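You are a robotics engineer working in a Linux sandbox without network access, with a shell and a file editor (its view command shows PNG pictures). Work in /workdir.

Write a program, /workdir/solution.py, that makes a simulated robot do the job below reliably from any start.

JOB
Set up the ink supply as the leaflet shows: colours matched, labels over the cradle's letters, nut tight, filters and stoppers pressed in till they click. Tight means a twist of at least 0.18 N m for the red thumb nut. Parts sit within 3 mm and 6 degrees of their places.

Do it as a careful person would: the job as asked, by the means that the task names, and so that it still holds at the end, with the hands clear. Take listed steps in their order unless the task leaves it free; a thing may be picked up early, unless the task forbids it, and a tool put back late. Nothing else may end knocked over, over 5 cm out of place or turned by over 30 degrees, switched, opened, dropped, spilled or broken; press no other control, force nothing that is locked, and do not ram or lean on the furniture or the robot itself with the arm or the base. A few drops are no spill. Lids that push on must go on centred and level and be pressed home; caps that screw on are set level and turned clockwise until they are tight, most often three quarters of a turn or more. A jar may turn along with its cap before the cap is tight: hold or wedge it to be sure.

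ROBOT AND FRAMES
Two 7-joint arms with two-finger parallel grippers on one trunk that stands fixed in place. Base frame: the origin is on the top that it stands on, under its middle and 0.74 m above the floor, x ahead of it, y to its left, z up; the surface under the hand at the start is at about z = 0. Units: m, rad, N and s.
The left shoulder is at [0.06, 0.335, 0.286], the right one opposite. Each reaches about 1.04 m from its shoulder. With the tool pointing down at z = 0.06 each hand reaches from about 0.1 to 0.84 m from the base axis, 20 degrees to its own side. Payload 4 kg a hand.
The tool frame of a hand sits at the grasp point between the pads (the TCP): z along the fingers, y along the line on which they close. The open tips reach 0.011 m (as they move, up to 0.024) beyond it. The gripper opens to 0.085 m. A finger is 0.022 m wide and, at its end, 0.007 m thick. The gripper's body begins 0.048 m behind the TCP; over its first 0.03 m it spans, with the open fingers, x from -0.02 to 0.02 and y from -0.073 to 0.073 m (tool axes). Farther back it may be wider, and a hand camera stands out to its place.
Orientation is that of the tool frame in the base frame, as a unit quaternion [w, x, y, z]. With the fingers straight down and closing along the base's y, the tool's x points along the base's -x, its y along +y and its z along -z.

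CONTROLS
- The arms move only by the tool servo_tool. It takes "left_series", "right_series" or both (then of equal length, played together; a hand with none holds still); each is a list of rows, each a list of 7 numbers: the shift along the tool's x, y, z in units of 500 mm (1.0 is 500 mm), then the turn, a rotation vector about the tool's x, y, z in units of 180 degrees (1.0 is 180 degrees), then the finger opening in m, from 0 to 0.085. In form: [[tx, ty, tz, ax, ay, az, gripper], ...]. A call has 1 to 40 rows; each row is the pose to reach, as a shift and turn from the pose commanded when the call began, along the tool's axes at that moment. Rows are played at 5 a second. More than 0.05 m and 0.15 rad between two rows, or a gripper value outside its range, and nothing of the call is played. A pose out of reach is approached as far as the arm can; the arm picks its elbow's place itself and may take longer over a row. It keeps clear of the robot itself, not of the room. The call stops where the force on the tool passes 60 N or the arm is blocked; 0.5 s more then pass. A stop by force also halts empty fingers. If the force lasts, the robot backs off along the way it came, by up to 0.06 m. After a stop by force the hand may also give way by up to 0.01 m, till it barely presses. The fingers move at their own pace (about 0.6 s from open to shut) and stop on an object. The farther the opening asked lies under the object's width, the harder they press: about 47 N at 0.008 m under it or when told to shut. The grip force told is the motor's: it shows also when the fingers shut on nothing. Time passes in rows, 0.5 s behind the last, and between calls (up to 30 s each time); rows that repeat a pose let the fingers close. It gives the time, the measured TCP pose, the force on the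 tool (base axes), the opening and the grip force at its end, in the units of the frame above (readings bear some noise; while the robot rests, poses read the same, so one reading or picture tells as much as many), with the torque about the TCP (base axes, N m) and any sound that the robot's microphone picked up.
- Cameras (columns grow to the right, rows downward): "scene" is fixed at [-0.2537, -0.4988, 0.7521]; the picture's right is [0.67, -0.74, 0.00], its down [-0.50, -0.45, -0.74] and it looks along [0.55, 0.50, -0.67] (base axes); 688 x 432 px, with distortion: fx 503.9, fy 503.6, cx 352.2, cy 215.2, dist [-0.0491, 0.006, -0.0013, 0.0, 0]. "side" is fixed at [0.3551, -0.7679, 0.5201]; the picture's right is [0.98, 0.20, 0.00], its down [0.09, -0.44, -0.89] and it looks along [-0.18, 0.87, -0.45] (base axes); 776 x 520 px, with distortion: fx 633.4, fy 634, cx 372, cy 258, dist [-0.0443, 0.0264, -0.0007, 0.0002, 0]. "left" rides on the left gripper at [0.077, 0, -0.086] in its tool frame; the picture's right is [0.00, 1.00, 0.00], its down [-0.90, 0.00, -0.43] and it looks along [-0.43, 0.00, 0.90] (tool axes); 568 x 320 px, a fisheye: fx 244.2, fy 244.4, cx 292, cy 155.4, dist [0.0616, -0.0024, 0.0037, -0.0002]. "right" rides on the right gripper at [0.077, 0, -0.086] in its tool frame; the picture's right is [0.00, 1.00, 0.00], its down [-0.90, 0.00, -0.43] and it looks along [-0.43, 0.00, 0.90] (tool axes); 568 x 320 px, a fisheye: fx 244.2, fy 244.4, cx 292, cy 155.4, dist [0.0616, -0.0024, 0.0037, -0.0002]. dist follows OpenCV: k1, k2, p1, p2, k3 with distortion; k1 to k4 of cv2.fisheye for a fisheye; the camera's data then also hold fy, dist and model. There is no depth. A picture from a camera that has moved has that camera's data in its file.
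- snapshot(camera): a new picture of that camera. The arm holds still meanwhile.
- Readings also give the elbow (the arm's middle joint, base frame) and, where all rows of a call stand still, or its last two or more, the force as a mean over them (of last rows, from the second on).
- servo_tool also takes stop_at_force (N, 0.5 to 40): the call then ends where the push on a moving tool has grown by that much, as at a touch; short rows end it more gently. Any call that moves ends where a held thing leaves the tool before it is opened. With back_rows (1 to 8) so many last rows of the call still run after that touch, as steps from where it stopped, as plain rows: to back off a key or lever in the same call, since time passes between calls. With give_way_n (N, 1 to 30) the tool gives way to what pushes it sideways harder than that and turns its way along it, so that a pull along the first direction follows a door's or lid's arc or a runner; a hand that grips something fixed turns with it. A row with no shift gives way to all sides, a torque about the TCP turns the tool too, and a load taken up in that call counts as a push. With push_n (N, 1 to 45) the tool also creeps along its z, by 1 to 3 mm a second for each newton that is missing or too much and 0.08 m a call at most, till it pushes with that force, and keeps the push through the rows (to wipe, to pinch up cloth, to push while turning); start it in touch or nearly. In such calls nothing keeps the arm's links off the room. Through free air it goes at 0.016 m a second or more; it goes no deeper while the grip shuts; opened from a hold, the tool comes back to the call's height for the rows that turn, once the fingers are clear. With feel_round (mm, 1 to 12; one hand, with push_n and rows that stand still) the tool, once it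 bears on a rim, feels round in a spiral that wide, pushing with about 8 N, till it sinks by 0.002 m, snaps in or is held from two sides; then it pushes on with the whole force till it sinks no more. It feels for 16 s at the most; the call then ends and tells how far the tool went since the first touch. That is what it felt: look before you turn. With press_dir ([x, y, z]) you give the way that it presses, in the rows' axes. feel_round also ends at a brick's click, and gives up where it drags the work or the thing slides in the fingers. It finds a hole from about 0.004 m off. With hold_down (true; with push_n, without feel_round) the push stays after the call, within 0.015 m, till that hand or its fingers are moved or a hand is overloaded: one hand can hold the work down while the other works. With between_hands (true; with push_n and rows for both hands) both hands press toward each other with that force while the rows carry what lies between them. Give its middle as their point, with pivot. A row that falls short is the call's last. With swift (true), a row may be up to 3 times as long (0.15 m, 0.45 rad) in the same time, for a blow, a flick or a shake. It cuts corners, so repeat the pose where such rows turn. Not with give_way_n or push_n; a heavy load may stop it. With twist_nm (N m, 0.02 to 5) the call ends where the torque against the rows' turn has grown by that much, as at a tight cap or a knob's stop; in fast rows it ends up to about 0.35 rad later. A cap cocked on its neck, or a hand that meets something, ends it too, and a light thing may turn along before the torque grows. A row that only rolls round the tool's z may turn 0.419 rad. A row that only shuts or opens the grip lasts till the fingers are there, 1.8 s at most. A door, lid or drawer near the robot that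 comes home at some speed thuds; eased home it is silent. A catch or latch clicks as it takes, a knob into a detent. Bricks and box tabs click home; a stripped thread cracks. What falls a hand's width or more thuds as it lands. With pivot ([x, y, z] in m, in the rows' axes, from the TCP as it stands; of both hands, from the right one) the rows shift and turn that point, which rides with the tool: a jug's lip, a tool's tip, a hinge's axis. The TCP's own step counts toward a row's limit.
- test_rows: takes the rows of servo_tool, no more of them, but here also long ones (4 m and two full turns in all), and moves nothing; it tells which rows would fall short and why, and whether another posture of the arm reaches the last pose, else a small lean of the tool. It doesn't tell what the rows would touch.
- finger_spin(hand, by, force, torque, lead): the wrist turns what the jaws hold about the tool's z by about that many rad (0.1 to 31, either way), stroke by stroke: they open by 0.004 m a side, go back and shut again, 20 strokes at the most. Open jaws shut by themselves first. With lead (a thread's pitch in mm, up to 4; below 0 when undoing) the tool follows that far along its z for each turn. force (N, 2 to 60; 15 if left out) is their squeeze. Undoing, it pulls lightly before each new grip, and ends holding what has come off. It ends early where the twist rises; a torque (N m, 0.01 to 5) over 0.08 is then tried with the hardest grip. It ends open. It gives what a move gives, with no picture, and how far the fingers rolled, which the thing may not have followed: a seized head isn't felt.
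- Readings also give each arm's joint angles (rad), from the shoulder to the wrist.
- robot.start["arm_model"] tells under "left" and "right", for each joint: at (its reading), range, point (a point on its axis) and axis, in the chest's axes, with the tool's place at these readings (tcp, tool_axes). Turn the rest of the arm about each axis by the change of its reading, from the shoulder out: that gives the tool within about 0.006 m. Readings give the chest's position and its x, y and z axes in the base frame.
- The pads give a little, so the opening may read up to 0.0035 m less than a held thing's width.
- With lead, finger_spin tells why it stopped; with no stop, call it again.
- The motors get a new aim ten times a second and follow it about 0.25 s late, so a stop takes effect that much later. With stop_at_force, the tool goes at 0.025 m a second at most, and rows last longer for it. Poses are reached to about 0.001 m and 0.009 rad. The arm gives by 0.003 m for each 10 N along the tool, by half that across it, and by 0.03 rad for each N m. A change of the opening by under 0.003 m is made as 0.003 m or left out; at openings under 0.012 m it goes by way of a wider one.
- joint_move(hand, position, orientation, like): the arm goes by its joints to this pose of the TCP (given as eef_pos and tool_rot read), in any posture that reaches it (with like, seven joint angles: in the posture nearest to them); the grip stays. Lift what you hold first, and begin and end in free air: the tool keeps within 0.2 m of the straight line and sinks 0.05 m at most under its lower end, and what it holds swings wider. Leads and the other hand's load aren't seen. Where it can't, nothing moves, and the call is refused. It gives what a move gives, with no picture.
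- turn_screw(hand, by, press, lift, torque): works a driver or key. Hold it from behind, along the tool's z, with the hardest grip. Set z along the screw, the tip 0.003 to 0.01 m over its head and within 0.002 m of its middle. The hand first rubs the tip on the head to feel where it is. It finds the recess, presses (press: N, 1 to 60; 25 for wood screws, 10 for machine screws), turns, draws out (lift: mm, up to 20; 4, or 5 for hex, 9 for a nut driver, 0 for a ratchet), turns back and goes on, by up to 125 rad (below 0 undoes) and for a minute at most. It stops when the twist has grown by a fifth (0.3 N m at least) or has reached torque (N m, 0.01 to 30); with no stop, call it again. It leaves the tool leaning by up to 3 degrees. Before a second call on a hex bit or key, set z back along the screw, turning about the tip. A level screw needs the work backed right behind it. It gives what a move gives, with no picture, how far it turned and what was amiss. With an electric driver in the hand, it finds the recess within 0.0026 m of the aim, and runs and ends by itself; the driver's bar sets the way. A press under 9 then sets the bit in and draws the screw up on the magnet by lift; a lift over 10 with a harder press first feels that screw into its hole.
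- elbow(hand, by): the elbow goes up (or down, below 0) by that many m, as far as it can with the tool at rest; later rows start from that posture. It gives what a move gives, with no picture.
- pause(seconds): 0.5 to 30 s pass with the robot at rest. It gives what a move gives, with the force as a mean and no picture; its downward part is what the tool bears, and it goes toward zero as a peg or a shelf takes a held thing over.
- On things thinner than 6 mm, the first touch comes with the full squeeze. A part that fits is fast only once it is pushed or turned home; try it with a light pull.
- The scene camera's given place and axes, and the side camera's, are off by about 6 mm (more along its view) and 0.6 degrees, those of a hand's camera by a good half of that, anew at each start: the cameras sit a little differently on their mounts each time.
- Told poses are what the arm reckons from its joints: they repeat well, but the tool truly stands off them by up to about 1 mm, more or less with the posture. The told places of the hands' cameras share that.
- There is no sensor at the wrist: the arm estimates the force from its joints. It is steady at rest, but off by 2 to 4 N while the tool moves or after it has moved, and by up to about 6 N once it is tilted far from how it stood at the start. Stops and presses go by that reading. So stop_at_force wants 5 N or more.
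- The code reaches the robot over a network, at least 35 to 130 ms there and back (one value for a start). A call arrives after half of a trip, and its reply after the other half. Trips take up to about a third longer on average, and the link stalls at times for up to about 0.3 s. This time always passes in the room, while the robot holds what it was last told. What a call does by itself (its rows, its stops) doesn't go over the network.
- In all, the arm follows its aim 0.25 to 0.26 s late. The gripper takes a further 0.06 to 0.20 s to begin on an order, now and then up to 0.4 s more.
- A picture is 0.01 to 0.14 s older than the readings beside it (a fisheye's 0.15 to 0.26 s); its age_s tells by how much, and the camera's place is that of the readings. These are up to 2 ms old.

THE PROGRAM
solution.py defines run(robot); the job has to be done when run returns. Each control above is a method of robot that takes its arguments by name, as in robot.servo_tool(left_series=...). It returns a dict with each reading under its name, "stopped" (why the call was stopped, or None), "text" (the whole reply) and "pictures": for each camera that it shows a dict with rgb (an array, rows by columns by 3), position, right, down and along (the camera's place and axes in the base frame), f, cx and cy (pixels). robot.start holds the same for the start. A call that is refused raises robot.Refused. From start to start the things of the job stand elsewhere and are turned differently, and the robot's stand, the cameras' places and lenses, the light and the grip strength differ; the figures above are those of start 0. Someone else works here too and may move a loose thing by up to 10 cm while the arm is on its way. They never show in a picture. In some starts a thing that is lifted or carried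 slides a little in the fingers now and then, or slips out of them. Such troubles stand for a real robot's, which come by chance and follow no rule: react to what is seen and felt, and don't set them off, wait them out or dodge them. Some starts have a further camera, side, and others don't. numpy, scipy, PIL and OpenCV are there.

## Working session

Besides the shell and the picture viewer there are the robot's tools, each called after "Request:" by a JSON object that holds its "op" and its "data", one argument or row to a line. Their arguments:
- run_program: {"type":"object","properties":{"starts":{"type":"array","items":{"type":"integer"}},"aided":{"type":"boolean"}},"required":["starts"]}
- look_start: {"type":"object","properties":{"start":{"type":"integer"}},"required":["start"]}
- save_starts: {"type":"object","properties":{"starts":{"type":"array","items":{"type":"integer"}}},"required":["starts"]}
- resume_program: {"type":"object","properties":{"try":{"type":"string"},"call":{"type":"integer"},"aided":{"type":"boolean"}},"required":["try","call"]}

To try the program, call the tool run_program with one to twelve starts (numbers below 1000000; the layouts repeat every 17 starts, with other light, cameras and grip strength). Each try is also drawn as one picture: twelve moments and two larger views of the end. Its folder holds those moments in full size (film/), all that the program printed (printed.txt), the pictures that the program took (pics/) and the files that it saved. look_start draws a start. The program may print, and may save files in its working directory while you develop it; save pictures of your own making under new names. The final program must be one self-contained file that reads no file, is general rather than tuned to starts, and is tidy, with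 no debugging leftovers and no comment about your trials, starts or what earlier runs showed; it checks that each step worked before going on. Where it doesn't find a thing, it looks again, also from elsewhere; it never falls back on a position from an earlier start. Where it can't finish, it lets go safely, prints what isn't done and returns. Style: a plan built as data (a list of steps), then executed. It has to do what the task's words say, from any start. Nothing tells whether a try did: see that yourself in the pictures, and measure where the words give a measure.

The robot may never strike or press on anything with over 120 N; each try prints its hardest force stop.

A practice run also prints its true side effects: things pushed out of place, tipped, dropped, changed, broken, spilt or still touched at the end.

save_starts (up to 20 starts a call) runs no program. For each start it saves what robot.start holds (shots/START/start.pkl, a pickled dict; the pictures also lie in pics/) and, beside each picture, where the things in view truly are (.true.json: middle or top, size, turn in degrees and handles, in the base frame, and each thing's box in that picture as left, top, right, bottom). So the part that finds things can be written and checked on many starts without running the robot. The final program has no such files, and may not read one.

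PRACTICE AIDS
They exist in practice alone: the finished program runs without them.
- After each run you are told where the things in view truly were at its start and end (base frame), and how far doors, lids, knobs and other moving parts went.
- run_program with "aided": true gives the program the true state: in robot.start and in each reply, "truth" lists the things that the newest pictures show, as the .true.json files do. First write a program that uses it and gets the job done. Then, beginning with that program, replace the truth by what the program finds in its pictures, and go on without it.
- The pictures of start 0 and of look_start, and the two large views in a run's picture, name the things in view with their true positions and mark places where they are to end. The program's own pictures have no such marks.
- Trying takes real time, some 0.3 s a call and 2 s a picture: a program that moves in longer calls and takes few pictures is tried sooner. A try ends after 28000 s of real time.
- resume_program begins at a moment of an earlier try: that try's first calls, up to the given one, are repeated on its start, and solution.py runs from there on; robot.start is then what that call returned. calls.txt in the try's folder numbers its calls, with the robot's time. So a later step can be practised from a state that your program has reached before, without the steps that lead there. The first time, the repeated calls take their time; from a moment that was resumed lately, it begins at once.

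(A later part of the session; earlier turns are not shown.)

```bash
cd /workdir && cat src/e_*.py src/f_*.py
```

```text
# ---------------------------------------------------------------- what stands where

def attitudes(count, *tips):
    """Each of the turns (about x and y, in degrees) by which a part may be tipped, at so many headings."""
    tipped = Rotation.from_euler("xy", tips, degrees=True).as_matrix()
    return np.array([spin.R @ R for R in tipped for spin in spins(count)])


@dataclass(eq=False)
class Kind:
    """One sort of part.  Lengths are in metres along its own z, from its origin."""
    shape: Shape
    attitudes: np.ndarray   # how it may be found lying
    twin: Pose              # the turn that leaves it looking nearly the same
    size: float             # a width that no straight-sided patch of it exceeds
    slack: float            # how far from its middle it may be spotted
    foot: float             # its lower end
    depth: float            # how far it goes in, from the first touch to its seat
    radius: float = 0.0     # of the piece that the fingers take, if it is round
    half: float = 0.0       # half the length of that piece

    @property
    def round(self):
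        return self.radius > 0

    def height(self, R):
        """How high its origin is over what it stands or lies flat on; a standing plug has its spigot in a hole."""
        if self.round:
            return self.half if abs(R[2, 2]) > 0.8 else self.radius
        return -(shape_body(self.shape).points @ R[2]).min()


HALF_TURN, OVERTURN = Pose(turn(np.pi * Z)), Pose(turn(np.pi * X))
PLUG_ATTITUDES = np.r_[attitudes(1, (0, 0), (0, 180)), attitudes(18, (0, 65), (0, 90), (0, 115))]
TANK = Kind(tank_shape(), attitudes(24, (0, 0), (0, 58), (0, 90), (55, 0), (90, 0)), HALF_TURN, 0.1, 0.03,
            -42 * MM, (CRADLE_TOP - SLOT_FLOOR) * MM)
BAR = Kind(bar_shape(), attitudes(60, (0, 0), (90, 0), (0, 15), (0, 32)), None, 0.03, 0.085, -5 * MM, 21 * MM)
NUT = Kind(nut_shape(), np.r_[attitudes(1, (0, 0)), attitudes(12, (0, 25), (0, 60), (0, 90))], None, 0.04, 0.012,
           -8 * MM, 11 * MM, 13.7 * MM, 8 * MM)
FILTER = Kind(filter_shape(), PLUG_ATTITUDES, OVERTURN, 0.026, 0.01, -12 * MM, 7 * MM, 8 * MM, 5 * MM)
STOPPER = Kind(stopper_shape(), PLUG_ATTITUDES, None, 0.026, 0.01, -13 * MM, 7 * MM, 7.1 * MM, 6 * MM)


@dataclass(eq=False)
class Part:
    name: str
    kind: Kind
    colour: str
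    seat: Pose              # where it belongs, in the frame of its base
    base: "Part" = None     # the tank that it goes into; None stands for the cradle
    pose: Pose = None       # where it was last seen; None while it is lost or carried
    fitted: bool = False

    @property
    def middle(self):
        points = shape_body(self.kind.shape).points
        return self.pose((points.max(0) + points.min(0)) / 2)


def kit():
    """The parts in the order of the leaflet."""
    def at(x, y, z):
        return upright(np.array([x, y, z]) * MM)

    top = SLOT_FLOOR + TANK_HEIGHT
    tanks = [Part(f"{colour} tank", TANK, colour, at(SLOT_X[colour], 0, top - 42))
             for colour in ("black", "cyan", "yellow", "magenta")]
    clamp = [Part("clamp bar", BAR, "white", at(0, 0, top + 5)), Part("thumb nut", NUT, "red", at(0, 0, top + 18))]
    filters = [Part(f"filter of the {tank.name}", FILTER, "white", at(0, PORT_Y, 59), tank) for tank in tanks]
    stoppers = [Part(f"{tank.colour} stopper", STOPPER, tank.colour, at(0, -PORT_Y, 60), tank) for tank in tanks]
    return tanks + clamp + filters + stoppers


class Body:
    """Solids together with points on them, so that gaps can be measured from either side."""

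    def __init__(self, solids, points):
        self.solids, self.points = solids, points

    def __add__(self, other):
        return Body(self.solids + other.solids, np.r_[self.points, other.points])

    def placed(self, pose):
        return Body(self.solids.placed(pose), pose(self.points))

    def gap(self, other):
        """The least distance from a smaller body, as far as it is under a few centimetres."""
        low, high = other.points.min(0) - 0.04, other.points.max(0) + 0.04
        points = self.points[((self.points > low) & (self.points < high)).all(1)]
        near = self.solids.near((low + high) / 2, np.linalg.norm(high - low) / 2)
        return min(near.distance(other.points).min(), other.solids.distance(points).min(initial=1))


def body(solids, step=0.008, faces=False):
    return Body(solids, solids.skin(step, faces))


@lru_cache(None)
def shape_body(shape):
    return body(shape.solids, 0.012)


@lru_cache(None)
def finger_body(opening_mm):
    pads, links = finger_solids(opening_mm * MM)
    return body(pads, 0.006) + body((links + PALM).grown(2 * MM), 0.02)


WRIST_BODY = body(WRIST.grown(8 * MM), 0.035, faces=True)
TRUNK = (cylinder(0, 0, 70, (0, 80)) + box((-130, 90), (-40, 40), (70, 125)) + beam((0, 0, 115), (-100, 0, 550), 60, 60, True)
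         + cylinder(60, 330, 58, (0, 450)) + cylinder(60, -330, 58, (0, 450)))
TABLE = box((-1000, 1500), (-1500, 1500), (-500, 0))
# What shares the table with the board, from the board's middle: two trays, the leaflet's stand, the walls.
NEIGHBOURS = (box((-155, 110), (384, 410), (0, 72)) + box((-155, 110), (410, 710), (0, 125))
              + box((-175, 95), (-790, -468), (0, 110))
              + box((145, 400), (-340, 340), (0, 10)) + beam((245, 0, -70), (460, 0, 225), 236, 680)
              + box((390, 600), (-1500, 1500), (0, 1500)) + box((-1000, 600), (-1200, -980), (0, 1500)))


class Bench:
    """The kit on the table, as far as it has been seen."""

    def __init__(self):
        self.board = None
        self.cradle = None
        self.parts = kit()

    def things(self, but=None):
        """The shape and pose of everything of the kit that has been found."""
        found = [(BOARD, self.board), (CRADLE, self.cradle)]
        found += [(part.kind.shape, part.pose) for part in self.parts if part is not but]
        return [(shape, pose) for shape, pose in found if pose is not None]

    def room(self, visit=None):
        """What stands round the board.  Its bounds are generous, so they give way where a part is to be fetched."""
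        if self.board is None:
            return TRUNK
        neighbours = NEIGHBOURS.placed(upright(self.board.p))
        if visit is not None:
            neighbours = neighbours.grown(-np.clip(0.03 - neighbours.distance([visit])[0], 0, 0.04))
        return TRUNK + neighbours[neighbours.half.min(1) > 0]

    def screens(self, but=None, cradle=True):
        """What may hide an edge from a camera."""
        solids = [shape.solids.placed(pose) for shape, pose in self.things(but)[1:] if cradle or shape is not CRADLE]
        return sum(solids, TRUNK)

    def obstacles(self, but=None, visit=None):
        fixed = Body(TABLE + self.room(visit), TRUNK.skin(0.03, faces=False))
        return sum((shape_body(shape).placed(pose) for shape, pose in self.things(but)), fixed)

    def place_of(self, part):
        """Where the part belongs now."""
        return (self.cradle if part.base is None else part.base.pose) @ part.seat

    def move_cradle(self, pose):
        """Note the cradle's new place; what is fitted to it goes along."""
        for part in self.parts:
            if part.fitted:
                part.pose = pose @ self.cradle.inv() @ part.pose
        self.cradle = pose

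    def levels(self, point):
        """The heights of the table, and of the board, rack or rests, at or next to a point."""
        solids = BOARD.solids.placed(self.board).near((*point[:2], BOARD_TOP), 0.04)
        return np.r_[0, solids.c[:, 2] + solids.half[:, 2]]

# ---------------------------------------------------------------- moving about

CRUISE = 0.165      # the hand and its load cross the table no lower than this
# Directions in which the camera of an upright hand sees past the fingers.
SIGHTS = unit([(0.1, -0.5, -1), (0.1, 0.5, -1), (0, 0, -1), (0.62, 0, -1), (0.45, -0.45, -1), (0.45, 0.45, -1)])


def hand_body(opening, load=None, hold=None):
    hand = finger_body(int(round(opening / MM))) + WRIST_BODY
    return hand if load is None else hand + shape_body(load.kind.shape).placed(hold)


def raised(pose, hand, extra=0.0):
    """The pose lifted straight up to where the hand may cross the table."""
    return pose.shifted(Z * (max(CRUISE - pose(hand.points)[:, 2].min(), 0) + extra))


def eye_pose(target, distance, heading, pitch, aside):
    """The tool pose whose camera looks at the target, pitched from straight down toward the heading.

    The target shows `aside` rad from the picture's middle, away from the fingers."""
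    sight = turn(Z * heading) @ turn(-pitch * Y)
    lean = np.arcsin(-CAMERA_MOUNT.R[0, 2]) - aside
    R = sight @ turn(lean * Y) @ DOWN
    return Pose(R, target + distance * sight[:, 2] - R @ CAMERA_MOUNT.p)


class Pilot:
    """Takes the hands from place to place, one at a time, clear of everything known."""

    def __init__(self, robot, bench):
        link = Link(robot)
        self.arms, self.bench = [Arm(link, hand) for hand in HANDS], bench
        self.crew = list(self.arms)     # the arms that can reach the work
        self.active = None
        self.snags = []                 # (arm, pose) of aims that were not reached

    @property
    def carrier(self):
        """The arm that holds a part, if any."""
        return next((arm for arm in self.arms if arm.load), None)

    def other(self, arm):
        return self.arms[arm is self.arms[0]]

    def park_pose(self, arm):
        side = np.sign(arm.chain.shoulder[1])
        return Pose(turn(-Z * side * 2.6) @ DOWN, (0.2, side * 0.72, 0.3))

    def ease(self, arm, pose, hand, before):
        """How awkward it is to come down on this pose from the joint angles `before`, and the angles there."""
        q, strain = arm.chain.postures(pose)
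        snags = sum(other is arm and np.less(pose.gap(snag), (0.03, 0.15)).all() for other, snag in self.snags)
        costs = strain + 0.15 * np.abs(q - before).max(1, initial=0) + 2 * snags
        for k in np.argsort(costs)[:3]:
            if arm.chain.follow(q[k], pose, raised(pose, hand)) is not None:
                return costs[k], q[k]
        return np.inf, before

    def engage(self, arm):
        """Put the other arm aside before this one works."""
        if self.active is not arm:
            self.park(self.other(arm))
            self.active = arm

    def park(self, arm):
        if arm.pose.gap(self.park_pose(arm))[0] > 0.02:
            self._travel(arm, self.park_pose(arm))

    def travel(self, arm, target, opening=None, onward=None):
        """Bring the tool to a pose in free air, in a posture from which it can go on to `onward`."""
        self.engage(arm)
        try:
            self._travel(arm, target, opening, onward)
        except Trouble:
            self.snags += [(arm, target), (arm, onward or target)]
            raise

    def _travel(self, arm, target, opening=None, onward=None):
        opening = arm.opening if opening is None else opening
        hand = hand_body(max(arm.width, opening), arm.load, arm.hold)
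        other = self.other(arm)
        obstacles = self.bench.obstacles(arm.load, min(target.p, arm.pose.p, key=lambda p: p[2])) + body(other.chain.limbs(other.joints), 0.1)
        if not self._straight(arm, target, onward or target, hand, obstacles):
            start, route = self._route(arm, target, onward or target, hand, obstacles)
            if start.gap(arm.pose)[0] > 0.004:
                self._expect(arm, arm.glide(start), start)
            for end, last in route:
                for pose, posture in arm.chain.stages(arm.joints, last) + [(end, last)]:
                    self._expect(arm, arm.sweep(pose, posture), pose)
        self._expect(arm, arm.glide(target, opening, rest=3), target)

    @staticmethod
    def _expect(arm, reply, pose):
        distance, turning = arm.pose.gap(pose)
        if reply["stopped"] or distance > 0.008 or turning > 0.06:
            raise Trouble(f"the {arm.hand} hand fell short of its aim ({reply['stopped'] or 'out of reach'})")

    @staticmethod
    def _straight(arm, target, onward, hand, obstacles):
        """Whether a short straight move will do."""
        start = arm.pose
        distance, turning = start.gap(target)
        if distance > 0.35 or turning > 1.1:
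            return False
        q = arm.chain.follow(arm.joints, start, target)
        if q is None or arm.chain.follow(q, target, onward) is None:
            return False
        shares = np.linspace(0, 1, 3 + int(distance / 0.015 + turning / 0.1))
        gaps = [obstacles.gap(hand.placed(between(start, target, share))) for share in shares]
        return min(gaps) >= min(0.015, gaps[0] - 0.001, gaps[-1] - 0.001)

    def _route(self, arm, target, onward, hand, obstacles):
        """Where to rise to, and the moves by the joints that lead from there to above the target."""
        def lifts(pose, q, origin):
            """The places over the pose that can be reached straight from the origin."""
            heights = [raised(pose, hand, extra) for extra in (0, 0.06, 0.14)]
            heights += [between(pose, heights[0], 0.6), pose]
            found = [(high, q if high.gap(origin)[0] < 0.004 else arm.chain.follow(q, origin, high)) for high in heights]
            return [(rank, high, top) for rank, (high, top) in enumerate(found) if top is not None]

        postures, strain = arm.chain.postures(onward)
        costs = strain + 0.15 * np.abs(postures - arm.joints).max(1, initial=0)
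        ways = [(costs[k] + 0.2 * (rank + other_rank), start, first, end, last)
                for rank, start, first in lifts(arm.pose, arm.joints, arm.pose)
                for k in np.argsort(costs)[:9:2] for other_rank, end, last in lifts(target, postures[k], onward)]
        ways.sort(key=lambda way: way[0])
        for detour in (False, True):
            for _, start, first, end, last in ways[:12 if detour else 40]:
                for stops in self._waypoints(arm, first, last) if detour else [[]]:
                    route = stops + [(end, last)]
                    legs = zip([first] + [q for _, q in route], [q for _, q in route])
                    if all(self._sweep_is_clear(arm.chain, a, b, hand, obstacles) for a, b in legs):
                        return start, route
        raise Trouble(f"no clear way for the {arm.hand} arm")

    @staticmethod
    def _waypoints(arm, first, last):
        """Single stops high over the table, those on the shortest detours first."""
        side, stops = np.sign(arm.chain.shoulder[1]), []
        for y, spin in itertools.product((-0.1, 0.15, 0.4), spins(6)):
            pose = Pose(spin.R @ DOWN, (0.33, side * y, 0.36))
            q, strain = arm.chain.postures(pose)
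            stops += [(np.abs(q[k] - first).max() + np.abs(q[k] - last).max(), pose, q[k]) for k in np.argsort(strain)[:1]]
        return [[stop[1:]] for stop in sorted(stops, key=lambda stop: stop[0])[:6]]

    @staticmethod
    def _sweep_is_clear(chain, a, b, hand, obstacles):
        def room(joints, _, tool):
            forearm = obstacles.solids.distance(np.linspace(joints[3], joints[5], 5)).min() - 0.06
            return min(obstacles.gap(hand.placed(tool)), forearm)

        placed = [chain.place(q) for q in np.linspace(a, b, 3 + int(np.abs(b - a).max() / 0.08))]
        needed = np.clip(min(room(*placed[0]), room(*placed[-1])) - 0.003, 0.004, 0.025)
        return all(room(*place) >= needed for place in placed)

    def watch(self, target, distances, but=None, wish=lambda sights: 0):
        """Two pictures of a point from directions well apart, taken with the hand upright where that is easiest.

        `wish` gives a further cost for the directions of sight."""
        hand, obstacles, screens = hand_body(OPEN), self.bench.obstacles(), self.bench.screens(but)
        options = []
        for arm, distance, spin in itertools.product(self.crew, distances, spins(12)):
            R, sights = spin.R @ DOWN, spin(SIGHTS)
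            poses = [Pose(R, target - distance * sight - R @ CAMERA_MOUNT.p) for sight in sights]
            costs = [self.ease(arm, pose, hand, arm.joints)[0] + 3 * screens.hide(pose(CAMERA_MOUNT.p), [target])[0]
                     for pose in poses]
            for picks in map(list, itertools.combinations(range(len(poses)), 2)):
                narrow = max(1 - angle(*sights[picks]), 0)
                cost = max(costs[k] for k in picks) + 2.5 * narrow + wish(sights[picks]) + 15 * distance
                options.append((cost + 0.8 * (arm is not self.active), arm, [poses[k] for k in picks]))
        is_free = lru_cache(None)(lambda pose: obstacles.gap(hand.placed(pose)) > 0.02)
        for cost, arm, poses in sorted(options, key=lambda option: option[0]):
            if cost < np.inf and all(map(is_free, poses)):
                poses.sort(key=lambda pose: pose.gap(arm.pose)[0])
                return [self.look_from(arm, pose, poses[-1]) for pose in poses]
        views = [view for heading in (0, 90, 180, 270)
                 for view in self.gaze(target, distances[1], [(heading + aside, 25) for aside in (0, 30, -30)])]
        if len(views) < 2:
            raise Trouble("no place from which to look")
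        return views

    def gaze(self, target, distance, ways, arms=None, aside=0.18, screens=None):
        """A list with one picture centred on the target, by the easiest (heading, pitch); empty if none can be had."""
        arms = [self.carrier] if self.carrier else arms or self.crew
        obstacles, screens, options = self.bench.obstacles(), screens or Solids(), []
        for arm, (rank, (heading, pitch)) in itertools.product(arms, enumerate(ways)):
            hand, pose = arm.body(OPEN), eye_pose(target, distance, heading * DEG, pitch * DEG, aside)
            if obstacles.gap(hand.placed(pose)) > 0.012 and not screens.hide(pose(CAMERA_MOUNT.p), [target])[0]:
                cost = self.ease(arm, pose, hand, arm.joints)[0] + 0.5 * rank + 0.8 * (arm is not self.active)
                options += [(cost, arm, pose)] * int(cost < np.inf)
        for _, arm, pose in sorted(options, key=lambda option: option[0])[:3]:
            with suppress(Trouble):
                return [self.look_from(arm, pose)]
        return []

    def look_from(self, arm, pose, onward=None):
        self.travel(arm, pose, None if arm.load else OPEN, onward)
        view = arm.look()
        if arm.load:
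            view.fingers += arm.load.kind.shape.solids.grown(3 * MM).placed(arm.load_pose)
        return view
```

```bash
cd /workdir && cat src/g_*.py src/h_*.py
```

```text
# ---------------------------------------------------------------- choosing how to move a part

@dataclass
class Grip:
    tool: Pose              # the tool in the part's frame
    width: float
    cost: float
    final: bool = True      # whether the part can be fitted in this grip, not just moved

    @property
    def opening(self):
        """How far the fingers are apart on their way to the part."""
        return self.width + 0.012


@dataclass
class Transfer:
    cost: float = np.inf
    arm: Arm = None
    start: Pose = None
    grip: Grip = None
    goal: Pose = None
    final: bool = False     # whether the goal is the part's seat, or only a rest on the way


def lies(pose):
    return abs(pose.R[2, 2]) < 0.8


def stances(kind, pose):
    """The frames that describe the part equally well; a lying round part has its x upward."""
    if kind in (BAR, NUT) and pose.R[2, 2] < 0:
        pose = pose @ OVERTURN
    if not kind.round:
        return [pose]
    if lies(pose):
        pose = pose @ upright((0, 0, 0), np.arctan2(pose.R[2, 1], pose.R[2, 0]))
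        return [pose, pose @ OVERTURN] if kind is NUT else [pose]
    return [pose @ spin for spin in spins(12)]


def grips_at(tips, pointing, closing, width, cost, final=True):
    """The two grips, camera to either side, that put the middle between the finger tips at `tips`."""
    return [Grip(Pose(np.c_[np.cross(y, pointing), y, pointing], tips - pointing * tip_reach(width)), width, cost, final)
            for y in (closing, -closing)]


def leaning_grips(lean, along, corner, width, cost, final=True, frame=Pose()):
    """Grips with the hand leaning from the part's z toward its x.

    The edge of the tips crosses the axis `along` it toward -z, `corner` from that edge's far end."""
    pointing, edge = -np.cos(lean) * Z - np.sin(lean) * X, np.cos(lean) * X - np.sin(lean) * Z
    tips = -along * Z + (11 * MM - corner) * edge
    return grips_at(frame(tips), frame.R @ pointing, frame.R @ Y, width, cost, final)


def lying_grips(kind):
    """Grips on a round part that lies on its side.  Those from its upper end let it be stood up."""
    grips, ends = [], shape_body(kind.shape).points[:, 2]
    end_to_end = [Pose(turn(X * side * np.pi / 2), Z * (ends.max() + ends.min()) / 2) for side in (1, -1)]
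    for lean, spare in itertools.product(np.array([30, 40, 50, 62, 75, 89]) * DEG, (2 * MM, 3.5 * MM)):
        corner = (kind.radius - spare) / np.cos(lean)
        beyond, cost = max(corner - 22 * MM, 0) * np.sin(lean), 400 * spare
        along, width = kind.half - spare + beyond, 2 * kind.radius
        grips += leaning_grips(lean, along, corner, width, cost + abs(lean - 40 * DEG), kind is not NUT)
        if kind is not NUT and lean > 45 * DEG:
            grips += leaning_grips(lean, along, corner, width, cost + 0.5, False, OVERTURN)
            for frame in end_to_end:
                grips += leaning_grips(lean, 4 * MM + beyond, corner, np.ptp(ends), cost + 1.5, False, frame)
    return grips


def tank_grips():
    grips = []
    leans = np.array([0, 15, -15, 30, -30, 45, -45, 60, -60, 90, -90]) * DEG
    for (closing, width), lean, depth in itertools.product(((Y, 0.048), (X, 0.030)), leans, (14, 5)):
        pointing, level = turn(closing * lean) @ -Z, abs(lean) > 80 * DEG
        tips = (0 if level else 28 * Z) + min(depth, 10 if level else depth) * pointing
        grips += grips_at(tips * MM, pointing, closing, width, 2 * abs(lean) + (14 - depth) / 10, not level)
    return grips


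def bar_grips():
    """Across its width; or across its height, so as to tip it back when it lies on its side."""
    grips = []
    for x, lean in itertools.product((0, 0.02, -0.02, 0.05, -0.05), (0, 0.5, -0.5)):
        cost = 20 * abs(x) + 2 * abs(lean)
        grips += grips_at(x * X - 3 * MM * Z + 11 * MM * abs(np.sin(lean)) * Z * 0.5, turn(Y * lean) @ -Z, Y, 0.014, cost, not lean)
        for side in (Y, -Y):
            grips += grips_at(x * X + 2 * MM * side, turn(Z * lean) @ side, Z, 0.010, cost, False)
    return grips


def grips_for(kind, pose):
    if kind in (TANK, BAR):
        return tank_grips() if kind is TANK else bar_grips()
    width = 2 * kind.radius
    if lies(pose):
        return lying_grips(kind)
    if kind is NUT:
        return [leaning_grips(lean, along * MM, 11 * MM, width, 3 * lean + 0.3 * (4 - along), not lean and along > 0)[0]
                for lean in (0, 0.35, 0.6) for along in (4, 1, -2)]
    if pose.R[2, 2] > 0:
        return [grip for lean in (0, 0.35, 0.6) for grip in leaning_grips(lean, kind.half - 2 * MM, 11 * MM, width, lean)]
    return [grip for lean in (2.1, 2.3) for grip in leaning_grips(lean, -0.5 * MM, 2.5 * MM / np.cos(lean), width, 0, False)]


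def rest_attitudes(kind, pose):
    """(cost, turn) for the ways in which a part may be put down, to be taken afresh."""
    if kind in (FILTER, STOPPER):
        return [(0, spin.R @ turn(-Y * np.pi / 2)) for spin in spins(10)]
    rests = [(0, spin.R) for spin in spins(12 if kind is NUT else 8)]
    if kind is TANK and lies(pose):
        axis = np.argmax(np.abs(pose.R[2, :2]))
        rests += [(2, spin.R @ swing(pose.R[:, axis] * np.sign(pose.R[2, axis]), Z) @ pose.R) for spin in spins(8)]
    if kind is BAR and lies(pose):
        rests += [(2, spin.R @ turn(X * roll)) for spin in spins(4) for roll in (0.6, -0.6)]
    return rests


def crowding(obstacles, own, tool, grip):
    """How tight it is for the hand to come down to a grip, or to leave it; infinite where it would touch."""
    room = obstacles.gap(hand_body(grip.width).placed(tool))
    for lift in (0, 0.015, 0.035, 0.06):
        if room < 1.2 * MM:
            return np.inf
        hand = hand_body(grip.opening).placed(tool.shifted(lift * Z))
        room = min(room, obstacles.gap(hand), own.gap(hand))
    return np.inf if room < 1.2 * MM else max(1 - room / 0.004, 0)


class Planner:
    """Chooses the arm, the grip and the goal for moving a part."""

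    def __init__(self, pilot, bench):
        self.pilot, self.bench = pilot, bench

    def plan(self, part, afresh=False):
        """The next move for the part: to its seat, or else to a rest from where that is possible."""
        seat = self.bench.place_of(part)
        seats = [(0, seat @ spin) for spin in spins({TANK: 1, BAR: 2, NUT: 12}.get(part.kind, 24))]
        best = Transfer() if afresh else self.transfer(part, part.pose, seats, True)
        for spot in self.free_spots(part) if best.cost > 6 else []:
            rests = []
            for cost, R in rest_attitudes(part.kind, part.pose or self.pilot.carrier.load_pose):
                pose = Pose(R, spot + Z * part.kind.height(R))
                if part.kind is not NUT or not rests:
                    onward = min(self.transfer(part, pose, seats, True, held=False).cost, 8)
                rests += [(cost + onward + 400 * drop, pose.shifted(Z * drop)) for drop in (0, 3 * MM, 6 * MM)]
            best = min(best, self.transfer(part, part.pose, rests, False), key=lambda move: move.cost)
            if best.cost < 10:
                break
        if best.arm is None:
            raise Trouble(f"no way of moving the {part.name} is clear")
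        return best

    def free_spots(self, part):
        """Places on the board with the most room round them."""
        grid = self.bench.board([(x, y, BOARD_TOP) for x in np.arange(-0.1, 0.11, 0.02) for y in np.arange(-0.26, 0.27, 0.02)])
        rack_and_rests = BOARD.solids[1:].placed(self.bench.board)
        room = (self.bench.screens(part) + self.bench.room() + rack_and_rests).distance(grid + 0.008 * Z)
        needed = np.linalg.norm(shape_body(part.kind.shape).points, axis=1).max() + 0.008
        spots = []
        for k in np.argsort(0.1 * np.linalg.norm(grid - (0.4, 0, 0), axis=1) - np.minimum(room, 0.1)):
            if room[k] > min(needed, 0.9 * room.max()) and all(np.linalg.norm(grid[k] - spot) > 0.07 for spot in spots):
                spots.append(grid[k])
        return spots[:4]

    def pickings(self, part, pose, final):
        """(cost, arm, start, grip, joint angles) for each way of taking the part at this pose, easiest first."""
        obstacles, own = self.bench.obstacles(part, pose.p), shape_body(part.kind.shape).placed(pose)
        starts, ways = stances(part.kind, pose), []
        for start, grip in itertools.product(starts, grips_for(part.kind, starts[0])):
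            tool = start @ grip.tool
            if tool.R[2, 2] < -0.3 and (grip.final or not final):
                cost = grip.cost + crowding(obstacles, own, tool, grip)
                for arm in self.pilot.crew if cost < np.inf else []:
                    strain, q = self.pilot.ease(arm, tool, hand_body(grip.width, part, grip.tool.inv()), arm.joints)
                    ways.append((cost + strain + 0.8 * (arm is not self.pilot.active), arm, start, grip, q))
        return sorted((way for way in ways if way[0] < np.inf), key=lambda way: way[0])

    def placing(self, arm, part, grip, goals, before, limit):
        """The easiest of the (cost, pose) goals for a part held in this grip, with its whole cost."""
        hand, obstacles = hand_body(grip.width, part, grip.tool.inv()), self.bench.obstacles(part)
        goals = [(cost, goal) for cost, goal in goals if cost < limit and (goal @ grip.tool).R[2, 2] < 0.1]
        costs = [cost + self.pilot.ease(arm, goal @ grip.tool, hand, before)[0] for cost, goal in goals]
        best = (np.inf, None)
        for k in np.argsort(costs):
            if costs[k] >= min(best[0], limit):
                break
            goal = goals[k][1]
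            cost = costs[k] + crowding(obstacles, shape_body(part.kind.shape).placed(goal), goal @ grip.tool, grip)
            if cost < best[0]:
                best = (cost, goal)
        return best

    def transfer(self, part, pose, goals, final, held=True):
        """The best way of taking the part from this pose, or from the hand that holds it, to one of the goals."""
        best, carrier = Transfer(), self.pilot.carrier
        if held and carrier:
            grip = replace(carrier.grasp, tool=carrier.hold.inv())
            ways = [(0, carrier, None, grip, carrier.joints)] * (grip.final or not final)
        else:
            ways = self.pickings(part, pose, final)
        for cost, arm, start, grip, q in ways:
            if cost + min(cost for cost, _ in goals) >= best.cost:
                break
            more, goal = self.placing(arm, part, grip, goals, q, best.cost - cost)
            if cost + more < best.cost:
                best = Transfer(cost + more, arm, start, grip, goal, final)
        return best


# ---------------------------------------------------------------- finding things

SEEN = 0.22     # the least score of a fit that counts
LOW = 0.058     # what is spotted higher than this lies on top of something
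ANY_WAY = [(0, 0), (180, 0), (30, 15), (-30, 15), (90, 10), (-90, 10)]
# Distance and (heading, pitch) choices of the pictures that tell how a camera sits on its mount.
LENS_VIEWS = [(0.33, ANY_WAY), (0.2, [(0, 15), (-25, 25)]), (0.2, [(90, 25), (-90, 25), (60, 30), (-60, 30)]),
              (0.2, [(180, 15), (150, 10), (-150, 10)])]
# Rounds of searching: the camera's height, and the spots that it looks at, from the board's middle.
ROUNDS = [(0.3, [(0.01, 0.33), (-0.04, 0.17), (0.03, 0), (0.03, -0.17), (0.01, -0.34), (-0.11, -0.33), (-0.11, -0.16)]),
          (0.29, [(x, s * y) for x, s in ((0.1, 1), (-0.12, -1)) for y in (-0.4, -0.2, 0, 0.15, 0.3)]),
          (0.38, [(x, s * y) for x, s in ((-0.25, 1), (0, -1), (0.18, 1)) for y in (-0.6, -0.3, 0, 0.3, 0.5)])]


class Finder:
    """Keeps the bench up to date from pictures."""

    def __init__(self, pilot, bench):
        self.pilot, self.bench = pilot, bench
        self.mirages = []       # places where a part seemed to be and was not

    def survey(self):
        """Find the board and the cradle, learn how the cameras sit, and find the parts."""
        bench, pilot = self.bench, self.pilot
        self.find_board()
        views = self.sweep(*ROUNDS[0])
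        self.find_cradle(views)
        for arm in (pilot.active, pilot.other(pilot.active)):
            views += self.tune_lens(arm)
        self.read_letters(views)
        self.search(bench.parts, [view for view in views if any(view.lens is arm.lens for arm in pilot.crew)])

    def find_board(self):
        views = []
        for x, y in ((0.33, 0.15), (0.33, -0.3), (0.4, -0.05), (0.3, -0.6), (0.3, 0.5)):
            views += self.pilot.gaze(np.array([x, y, 0]), 0.52, ANY_WAY)
            fit = find_board(views) if len(views) > 1 else None
            if fit:
                self.bench.board = fit.pose
                return
        raise Trouble("the kit board is not to be seen")

    def sweep(self, height, spots):
        return [view for x, y in spots for view in self.pilot.gaze(self.bench.board.p + (x, y, 0), height, ANY_WAY)]

    def tune_lens(self, arm):
        """Calibrate this arm's camera on the cradle; an arm that cannot get there is left out of the work."""
        bench, middle = self.bench, self.bench.cradle((0, 0, 0.04))
        views = [view for distance, ways in LENS_VIEWS for view in self.pilot.gaze(middle, distance, ways, [arm])]
        if len(views) < 3:
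            self.pilot.crew = [other for other in self.pilot.crew if other is not arm]
            return []
        things = [(CRADLE, bench.cradle, bench.screens(cradle=False)), (BOARD, bench.board, bench.screens())]
        bench.cradle, bench.board = (upright((*pose.p[:2], z), pose.yaw)
                                     for pose, z in zip(calibrate(arm.lens, views, things), (BOARD_TOP, 0)))
        return views

    def fit_cradle(self, guess, views):
        """The fit of the cradle from this guess, with the fitted parts taken along as screens."""
        shift = guess @ (self.bench.cradle or guess).inv()
        screens = sum((part.kind.shape.solids.placed(shift @ part.pose) for part in self.bench.parts if part.fitted), TRUNK)
        nearest = sorted(views, key=lambda view: view.pixel_size(guess.p))[:4]
        fit = refine(CRADLE, guess, nearest, freedom((8, 8, 0.3), (0.03, 0.03, 5)), screens, (6, 4, 3, 2, 2))
        return Fit(upright((*fit.pose.p[:2], BOARD_TOP), fit.pose.yaw), fit.support, fit.count)

    def find_cradle(self, views):
        """Find the cradle by its slots or by a tank in it; its letters face the way they did, if that is known."""
        bench = self.bench
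        guesses = cradle_guesses(views, bench.board)
        if bench.cradle:
            guesses = [bench.cradle] + [g if g.R[:, 0] @ bench.cradle.R[:, 0] > 0 else g @ HALF_TURN for g in guesses]
        for tank in [part for part in bench.parts if part.fitted and part.kind is TANK and part.colour != "black"][:2]:
            for point, yaw in itertools.product(self.candidates(tank, views, [0.09], TRUNK)[:1], np.arange(-42, 43, 6)):
                guesses.append(upright((*point[:2], tank.pose.p[2]), bench.cradle.yaw + yaw * DEG) @ tank.seat.inv())
        best = max((self.fit_cradle(guess, views) for guess in guesses), key=lambda fit: fit.support)
        if best.support < 0.15:
            raise Trouble("the cradle is not to be seen")
        bench.move_cradle(best.pose)

    def read_letters(self, views):
        """Settle which long side of the cradle bears the coloured letters."""
        cradle, views = self.bench.cradle, list(views)
        for side in (90, -90, 60, -120, None):
            votes = letter_votes(cradle, views) - letter_votes(cradle @ HALF_TURN, views)
            if abs(votes) > 0.6:
                self.bench.cradle = cradle if votes > 0 else cradle @ HALF_TURN
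                return
            if side:
                ways = [(cradle.yaw / DEG + side + aside, pitch) for aside in (0, 30, -30) for pitch in (35, 22)]
                views += self.pilot.gaze(cradle((0, 0, 0.03)), 0.33, ways)
        raise Trouble("the cradle's letters are not to be seen")

    def search(self, wanted, views=None):
        """Look over the table, farther afield each round, till the wanted parts are found; check the rest as well."""
        bench, seen = self.bench, []
        for number, (height, spots) in enumerate(ROUNDS):
            seen += views if views and not number else self.sweep(height, spots)
            self.find_cradle(seen)
            for part in bench.parts:
                if part.pose and not part.fitted and 0 < self.confirm(part, seen, part.pose).support < 0.6 * SEEN:
                    part.pose = None
            for part in bench.parts:
                if part.pose is None and all(arm.load is not part for arm in self.pilot.arms):
                    self.spot(part, seen, wide=number > 0)
            if all(part.pose for part in wanted):
                return

    def spot(self, part, views, wide):
        bench = self.bench
        known = bench.screens(part).grown(3 * MM) + (Solids() if wide else bench.room().grown(-0.01))
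        heights = (0.025, 0.055, 0.085) if part.kind is TANK else (0.008, 0.017, 0.026, 0.06, 0.112)
        merit = SEEN
        for point in self.candidates(part, views, heights, known)[:10 if wide else 6]:
            fit = self.recognise(part, views, point)
            doubts = sum(other is part.kind and np.linalg.norm(place - fit.pose.p) < 0.015 for other, place in self.mirages)
            if fit.support * 0.7 ** doubts > merit:
                part.pose, merit = fit.pose, fit.support * 0.7 ** doubts
            if merit > 0.42:
                break

    def candidates(self, part, views, heights, known):
        """Points, likeliest first, at which the views agree on a patch of the part's colour outside what is known."""
        kind, board, cell = part.kind, self.bench.board.p, 0.003
        xs, ys = board[0] + np.arange(-0.45, 0.3, cell), board[1] + np.arange(-0.7, 0.6, cell)
        images = [(view, view.likeness(part.colour, kind.size), view.shadow(known)) for view in views]
        astray = np.hypot(np.maximum(np.abs(xs - board[0]) - 0.14, 0)[:, None], np.maximum(np.abs(ys - board[1]) - 0.31, 0))
        spread, found = (0.011 if kind in (TANK, BAR) else 0.004) / cell, []
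        for z in heights:
            flat = [view.plan_view(image, z, xs, ys, hidden) for view, image, hidden in images]
            share = sum(image * valid for image, valid in flat) / (sum(valid for _, valid in flat) + 1.0)
            merit = cv2.GaussianBlur(share ** 2, (0, 0), spread) - 0.7 * cv2.GaussianBlur(share ** 2, (0, 0), 3 * spread)
            for i, j in np.argwhere((merit == cv2.dilate(merit, np.ones((7, 7)))) & (merit > 0.015)):
                point = np.array([xs[i], ys[j], z])
                gap = known.distance([point])[0]
                if gap > -3 * MM and (z < LOW or part.fitted or gap < 0.4 * kind.size + 0.01):
                    found.append((merit[i, j] / (1 + astray[i, j] / 0.05), point))
        points = []
        for _, point in sorted(found, key=lambda item: -item[0]):
            if all(np.linalg.norm(point - other) > kind.slack + 0.01 for other in points):
                points.append(point)
        return points

    def evidence(self, part, views, point):
        """The nearest views that show the point, each with its image of what speaks for the part and against it."""
        screens = self.bench.screens(part)
        views = [view for view in views if view.sees(point[None], screens)[0]]
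        return [(view, (view.likeness(part.colour, part.kind.size) - 0.4) * ~in_front(view, screens, point))
                for view in sorted(views, key=lambda view: view.pixel_size(point))[:5]]

    def scored(self, part, evidence, guess, stiffness):
        """The fit from this guess, scored by its edges and its colour together."""
        shape, views = part.kind.shape, [view for view, _ in evidence]
        fit = refine(shape, guess, views, stiffness, self.bench.screens(part), (4, 3, 2.5, 2, 2))
        return Fit(fit.pose, 1e-3 + fit.support * np.sqrt(max(coverage(shape, fit.pose, evidence), 0)), fit.count)

    def confirm(self, part, views, guess):
        """The fit from a pose at which the part has been seen; its score is zero if no view shows the place."""
        evidence = self.evidence(part, views, guess.p)
        return self.scored(part, evidence, guess, freedom((2, 2, 0.7), (1, 1, 3))) if evidence else Fit(guess, 0.0, 0)

    def rested(self, kind, pose):
        """The pose laid exactly on the surface under it, or None if it is far from standing or lying flat there."""
        axis = np.argmax(np.abs(pose.R[2]))
        up = pose.R[:, axis] * np.sign(pose.R[2, axis])
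        if kind.round and lies(pose):
            up = unit(Z - pose.R[:, 2] * pose.R[2, 2])
        R = swing(up, Z) @ pose.R
        heights = self.bench.levels(pose.p) + kind.height(R)
        z = heights[np.abs(heights - pose.p[2]).argmin()]
        return Pose(R, (*pose.p[:2], z)) if angle(up, Z) < 28 * DEG and abs(z - pose.p[2]) < 6 * MM else None

    def polished(self, part, evidence, guess):
        """The fit from this guess, or the one flat on the surface if that does about as well."""
        fit = self.scored(part, evidence, guess, freedom(4, 8))
        flat = self.rested(part.kind, fit.pose)
        flat = flat and self.scored(part, evidence, flat, freedom((4, 4, 0.2), (0.1, 0.1, 8)))
        return flat if flat and flat.support > 0.85 * fit.support else fit

    def recognise(self, part, views, point):
        """The best fit of the part near the point, however it lies."""
        kind, evidence = part.kind, self.evidence(part, views, point)
        if len(evidence) < 2:
            return Fit(upright(point), 0.0, 0)
        floors = np.r_[self.bench.levels(point), 0.012]
        if point[2] > LOW:
            floors = point[2] - np.linspace(0.003, 0.5 * kind.size + 0.005, 8)
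        guesses = silhouettes(kind.shape, kind.attitudes, point, kind.slack, floors, evidence)
        flat = [guess for guess in guesses if np.abs(guess.R[2]).max() > 0.99]
        fits = [self.scored(part, evidence, guess, freedom(4, 8)) for guess in guesses[:6] + flat[:2] + [part.pose] if guess]
        best = max(fits, key=lambda fit: fit.support)
        return max((self.polished(part, evidence, best.pose @ twin) for twin in (Pose(), kind.twin) if twin),
                   key=lambda fit: fit.support + (0.1 * self.label_votes(part, fit.pose, views) if kind is TANK else 0))

    def label_votes(self, tank, pose, views):
        return label_votes(pose, views, self.bench.screens(tank))

    def close_views(self, part):
        """Pictures of the part from close by; of a tank, such that a narrow side shows."""
        def wish(sights):
            return 4 * max(0.35 - np.abs(sights @ part.pose.R[:, 1]).max(), 0) * (part.kind is TANK)

        return self.pilot.watch(part.middle, (0.15, 0.19, 0.25) if part.kind.round else (0.2, 0.24, 0.3), part, wish)

    def locate(self, part):
        """Find out exactly how a loose part lies, searching for it if it is not where it was."""
        for _ in range(4):
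            if part.pose is None:
                self.search([part])
            if part.pose is None:
                break
            views = self.close_views(part)
            fit = self.recognise(part, views, part.middle)
            if fit.support > SEEN:
                moved = np.linalg.norm(fit.pose.p - part.pose.p) > 0.008
                part.pose = fit.pose
                if not moved:
                    return views + (self.tell_ends(part) if part.kind is FILTER else [])
            else:
                self.mirages.append((part.kind, part.pose.p))
                part.pose = None
        raise Trouble(f"the {part.name} is not to be found")

    def tell_ends(self, part):
        """Settle which end of a lying filter is the longer, chamfered one, from very close and side on."""
        axis, views, votes = part.pose.R[:, 2], [], 0.0
        heading, screens = np.arctan2(axis[1], axis[0]) / DEG, self.bench.screens(part)
        for distance, side in itertools.product((0.065, 0.085, 0.11), (90, -90)) if lies(part.pose) else []:
            ways = [(heading + side + aside, pitch) for pitch in (35, 22, 5) for aside in (0, 20, -20)]
            for view in self.pilot.gaze(part.pose.p, distance, ways, aside=0.42, screens=screens):
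                here, turned = (refine(part.kind.shape, part.pose @ twin, [view], freedom((2, 2, 0.5), (1, 1, 4)), screens,
                                       (7, 4, 3, 2, 2)) for twin in (Pose(), OVERTURN))
                views, votes = views + [view], votes + here.support - turned.support
            if len(views) >= 3 or len(views) and abs(votes) > 0.09:
                break
        if votes < 0:
            part.pose = part.pose @ OVERTURN
        return views

    def in_hand(self, arm, view):
        """See how the load really sits between the pads; it may have slid or turned there."""
        shape, tool = arm.load.kind.shape, view.tool
        stiffness, screens, best = freedom((1.2, 0.5, 1.2), (0.7, 4, 0.7), tool.R), self.bench.screens(), (-np.inf, None)
        for dx, dz, tilt in itertools.product((0, 3, -3), (0, 3, 6, -3), (0, 9, -9)):
            guess = tool @ Pose(turn(Y * tilt * DEG), (dx * MM, 0, dz * MM)) @ arm.hold
            fit = refine(shape, guess, [view], stiffness, screens, (4, 3, 2, 2))
            merit = fit.support * (1 - 0.025 * np.hypot(dx, dz) - 0.005 * abs(tilt))
            best = max(best, (merit, fit), key=lambda item: item[0])
        arm.hold = tool.inv() @ best[1].pose
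        return best[1]
```

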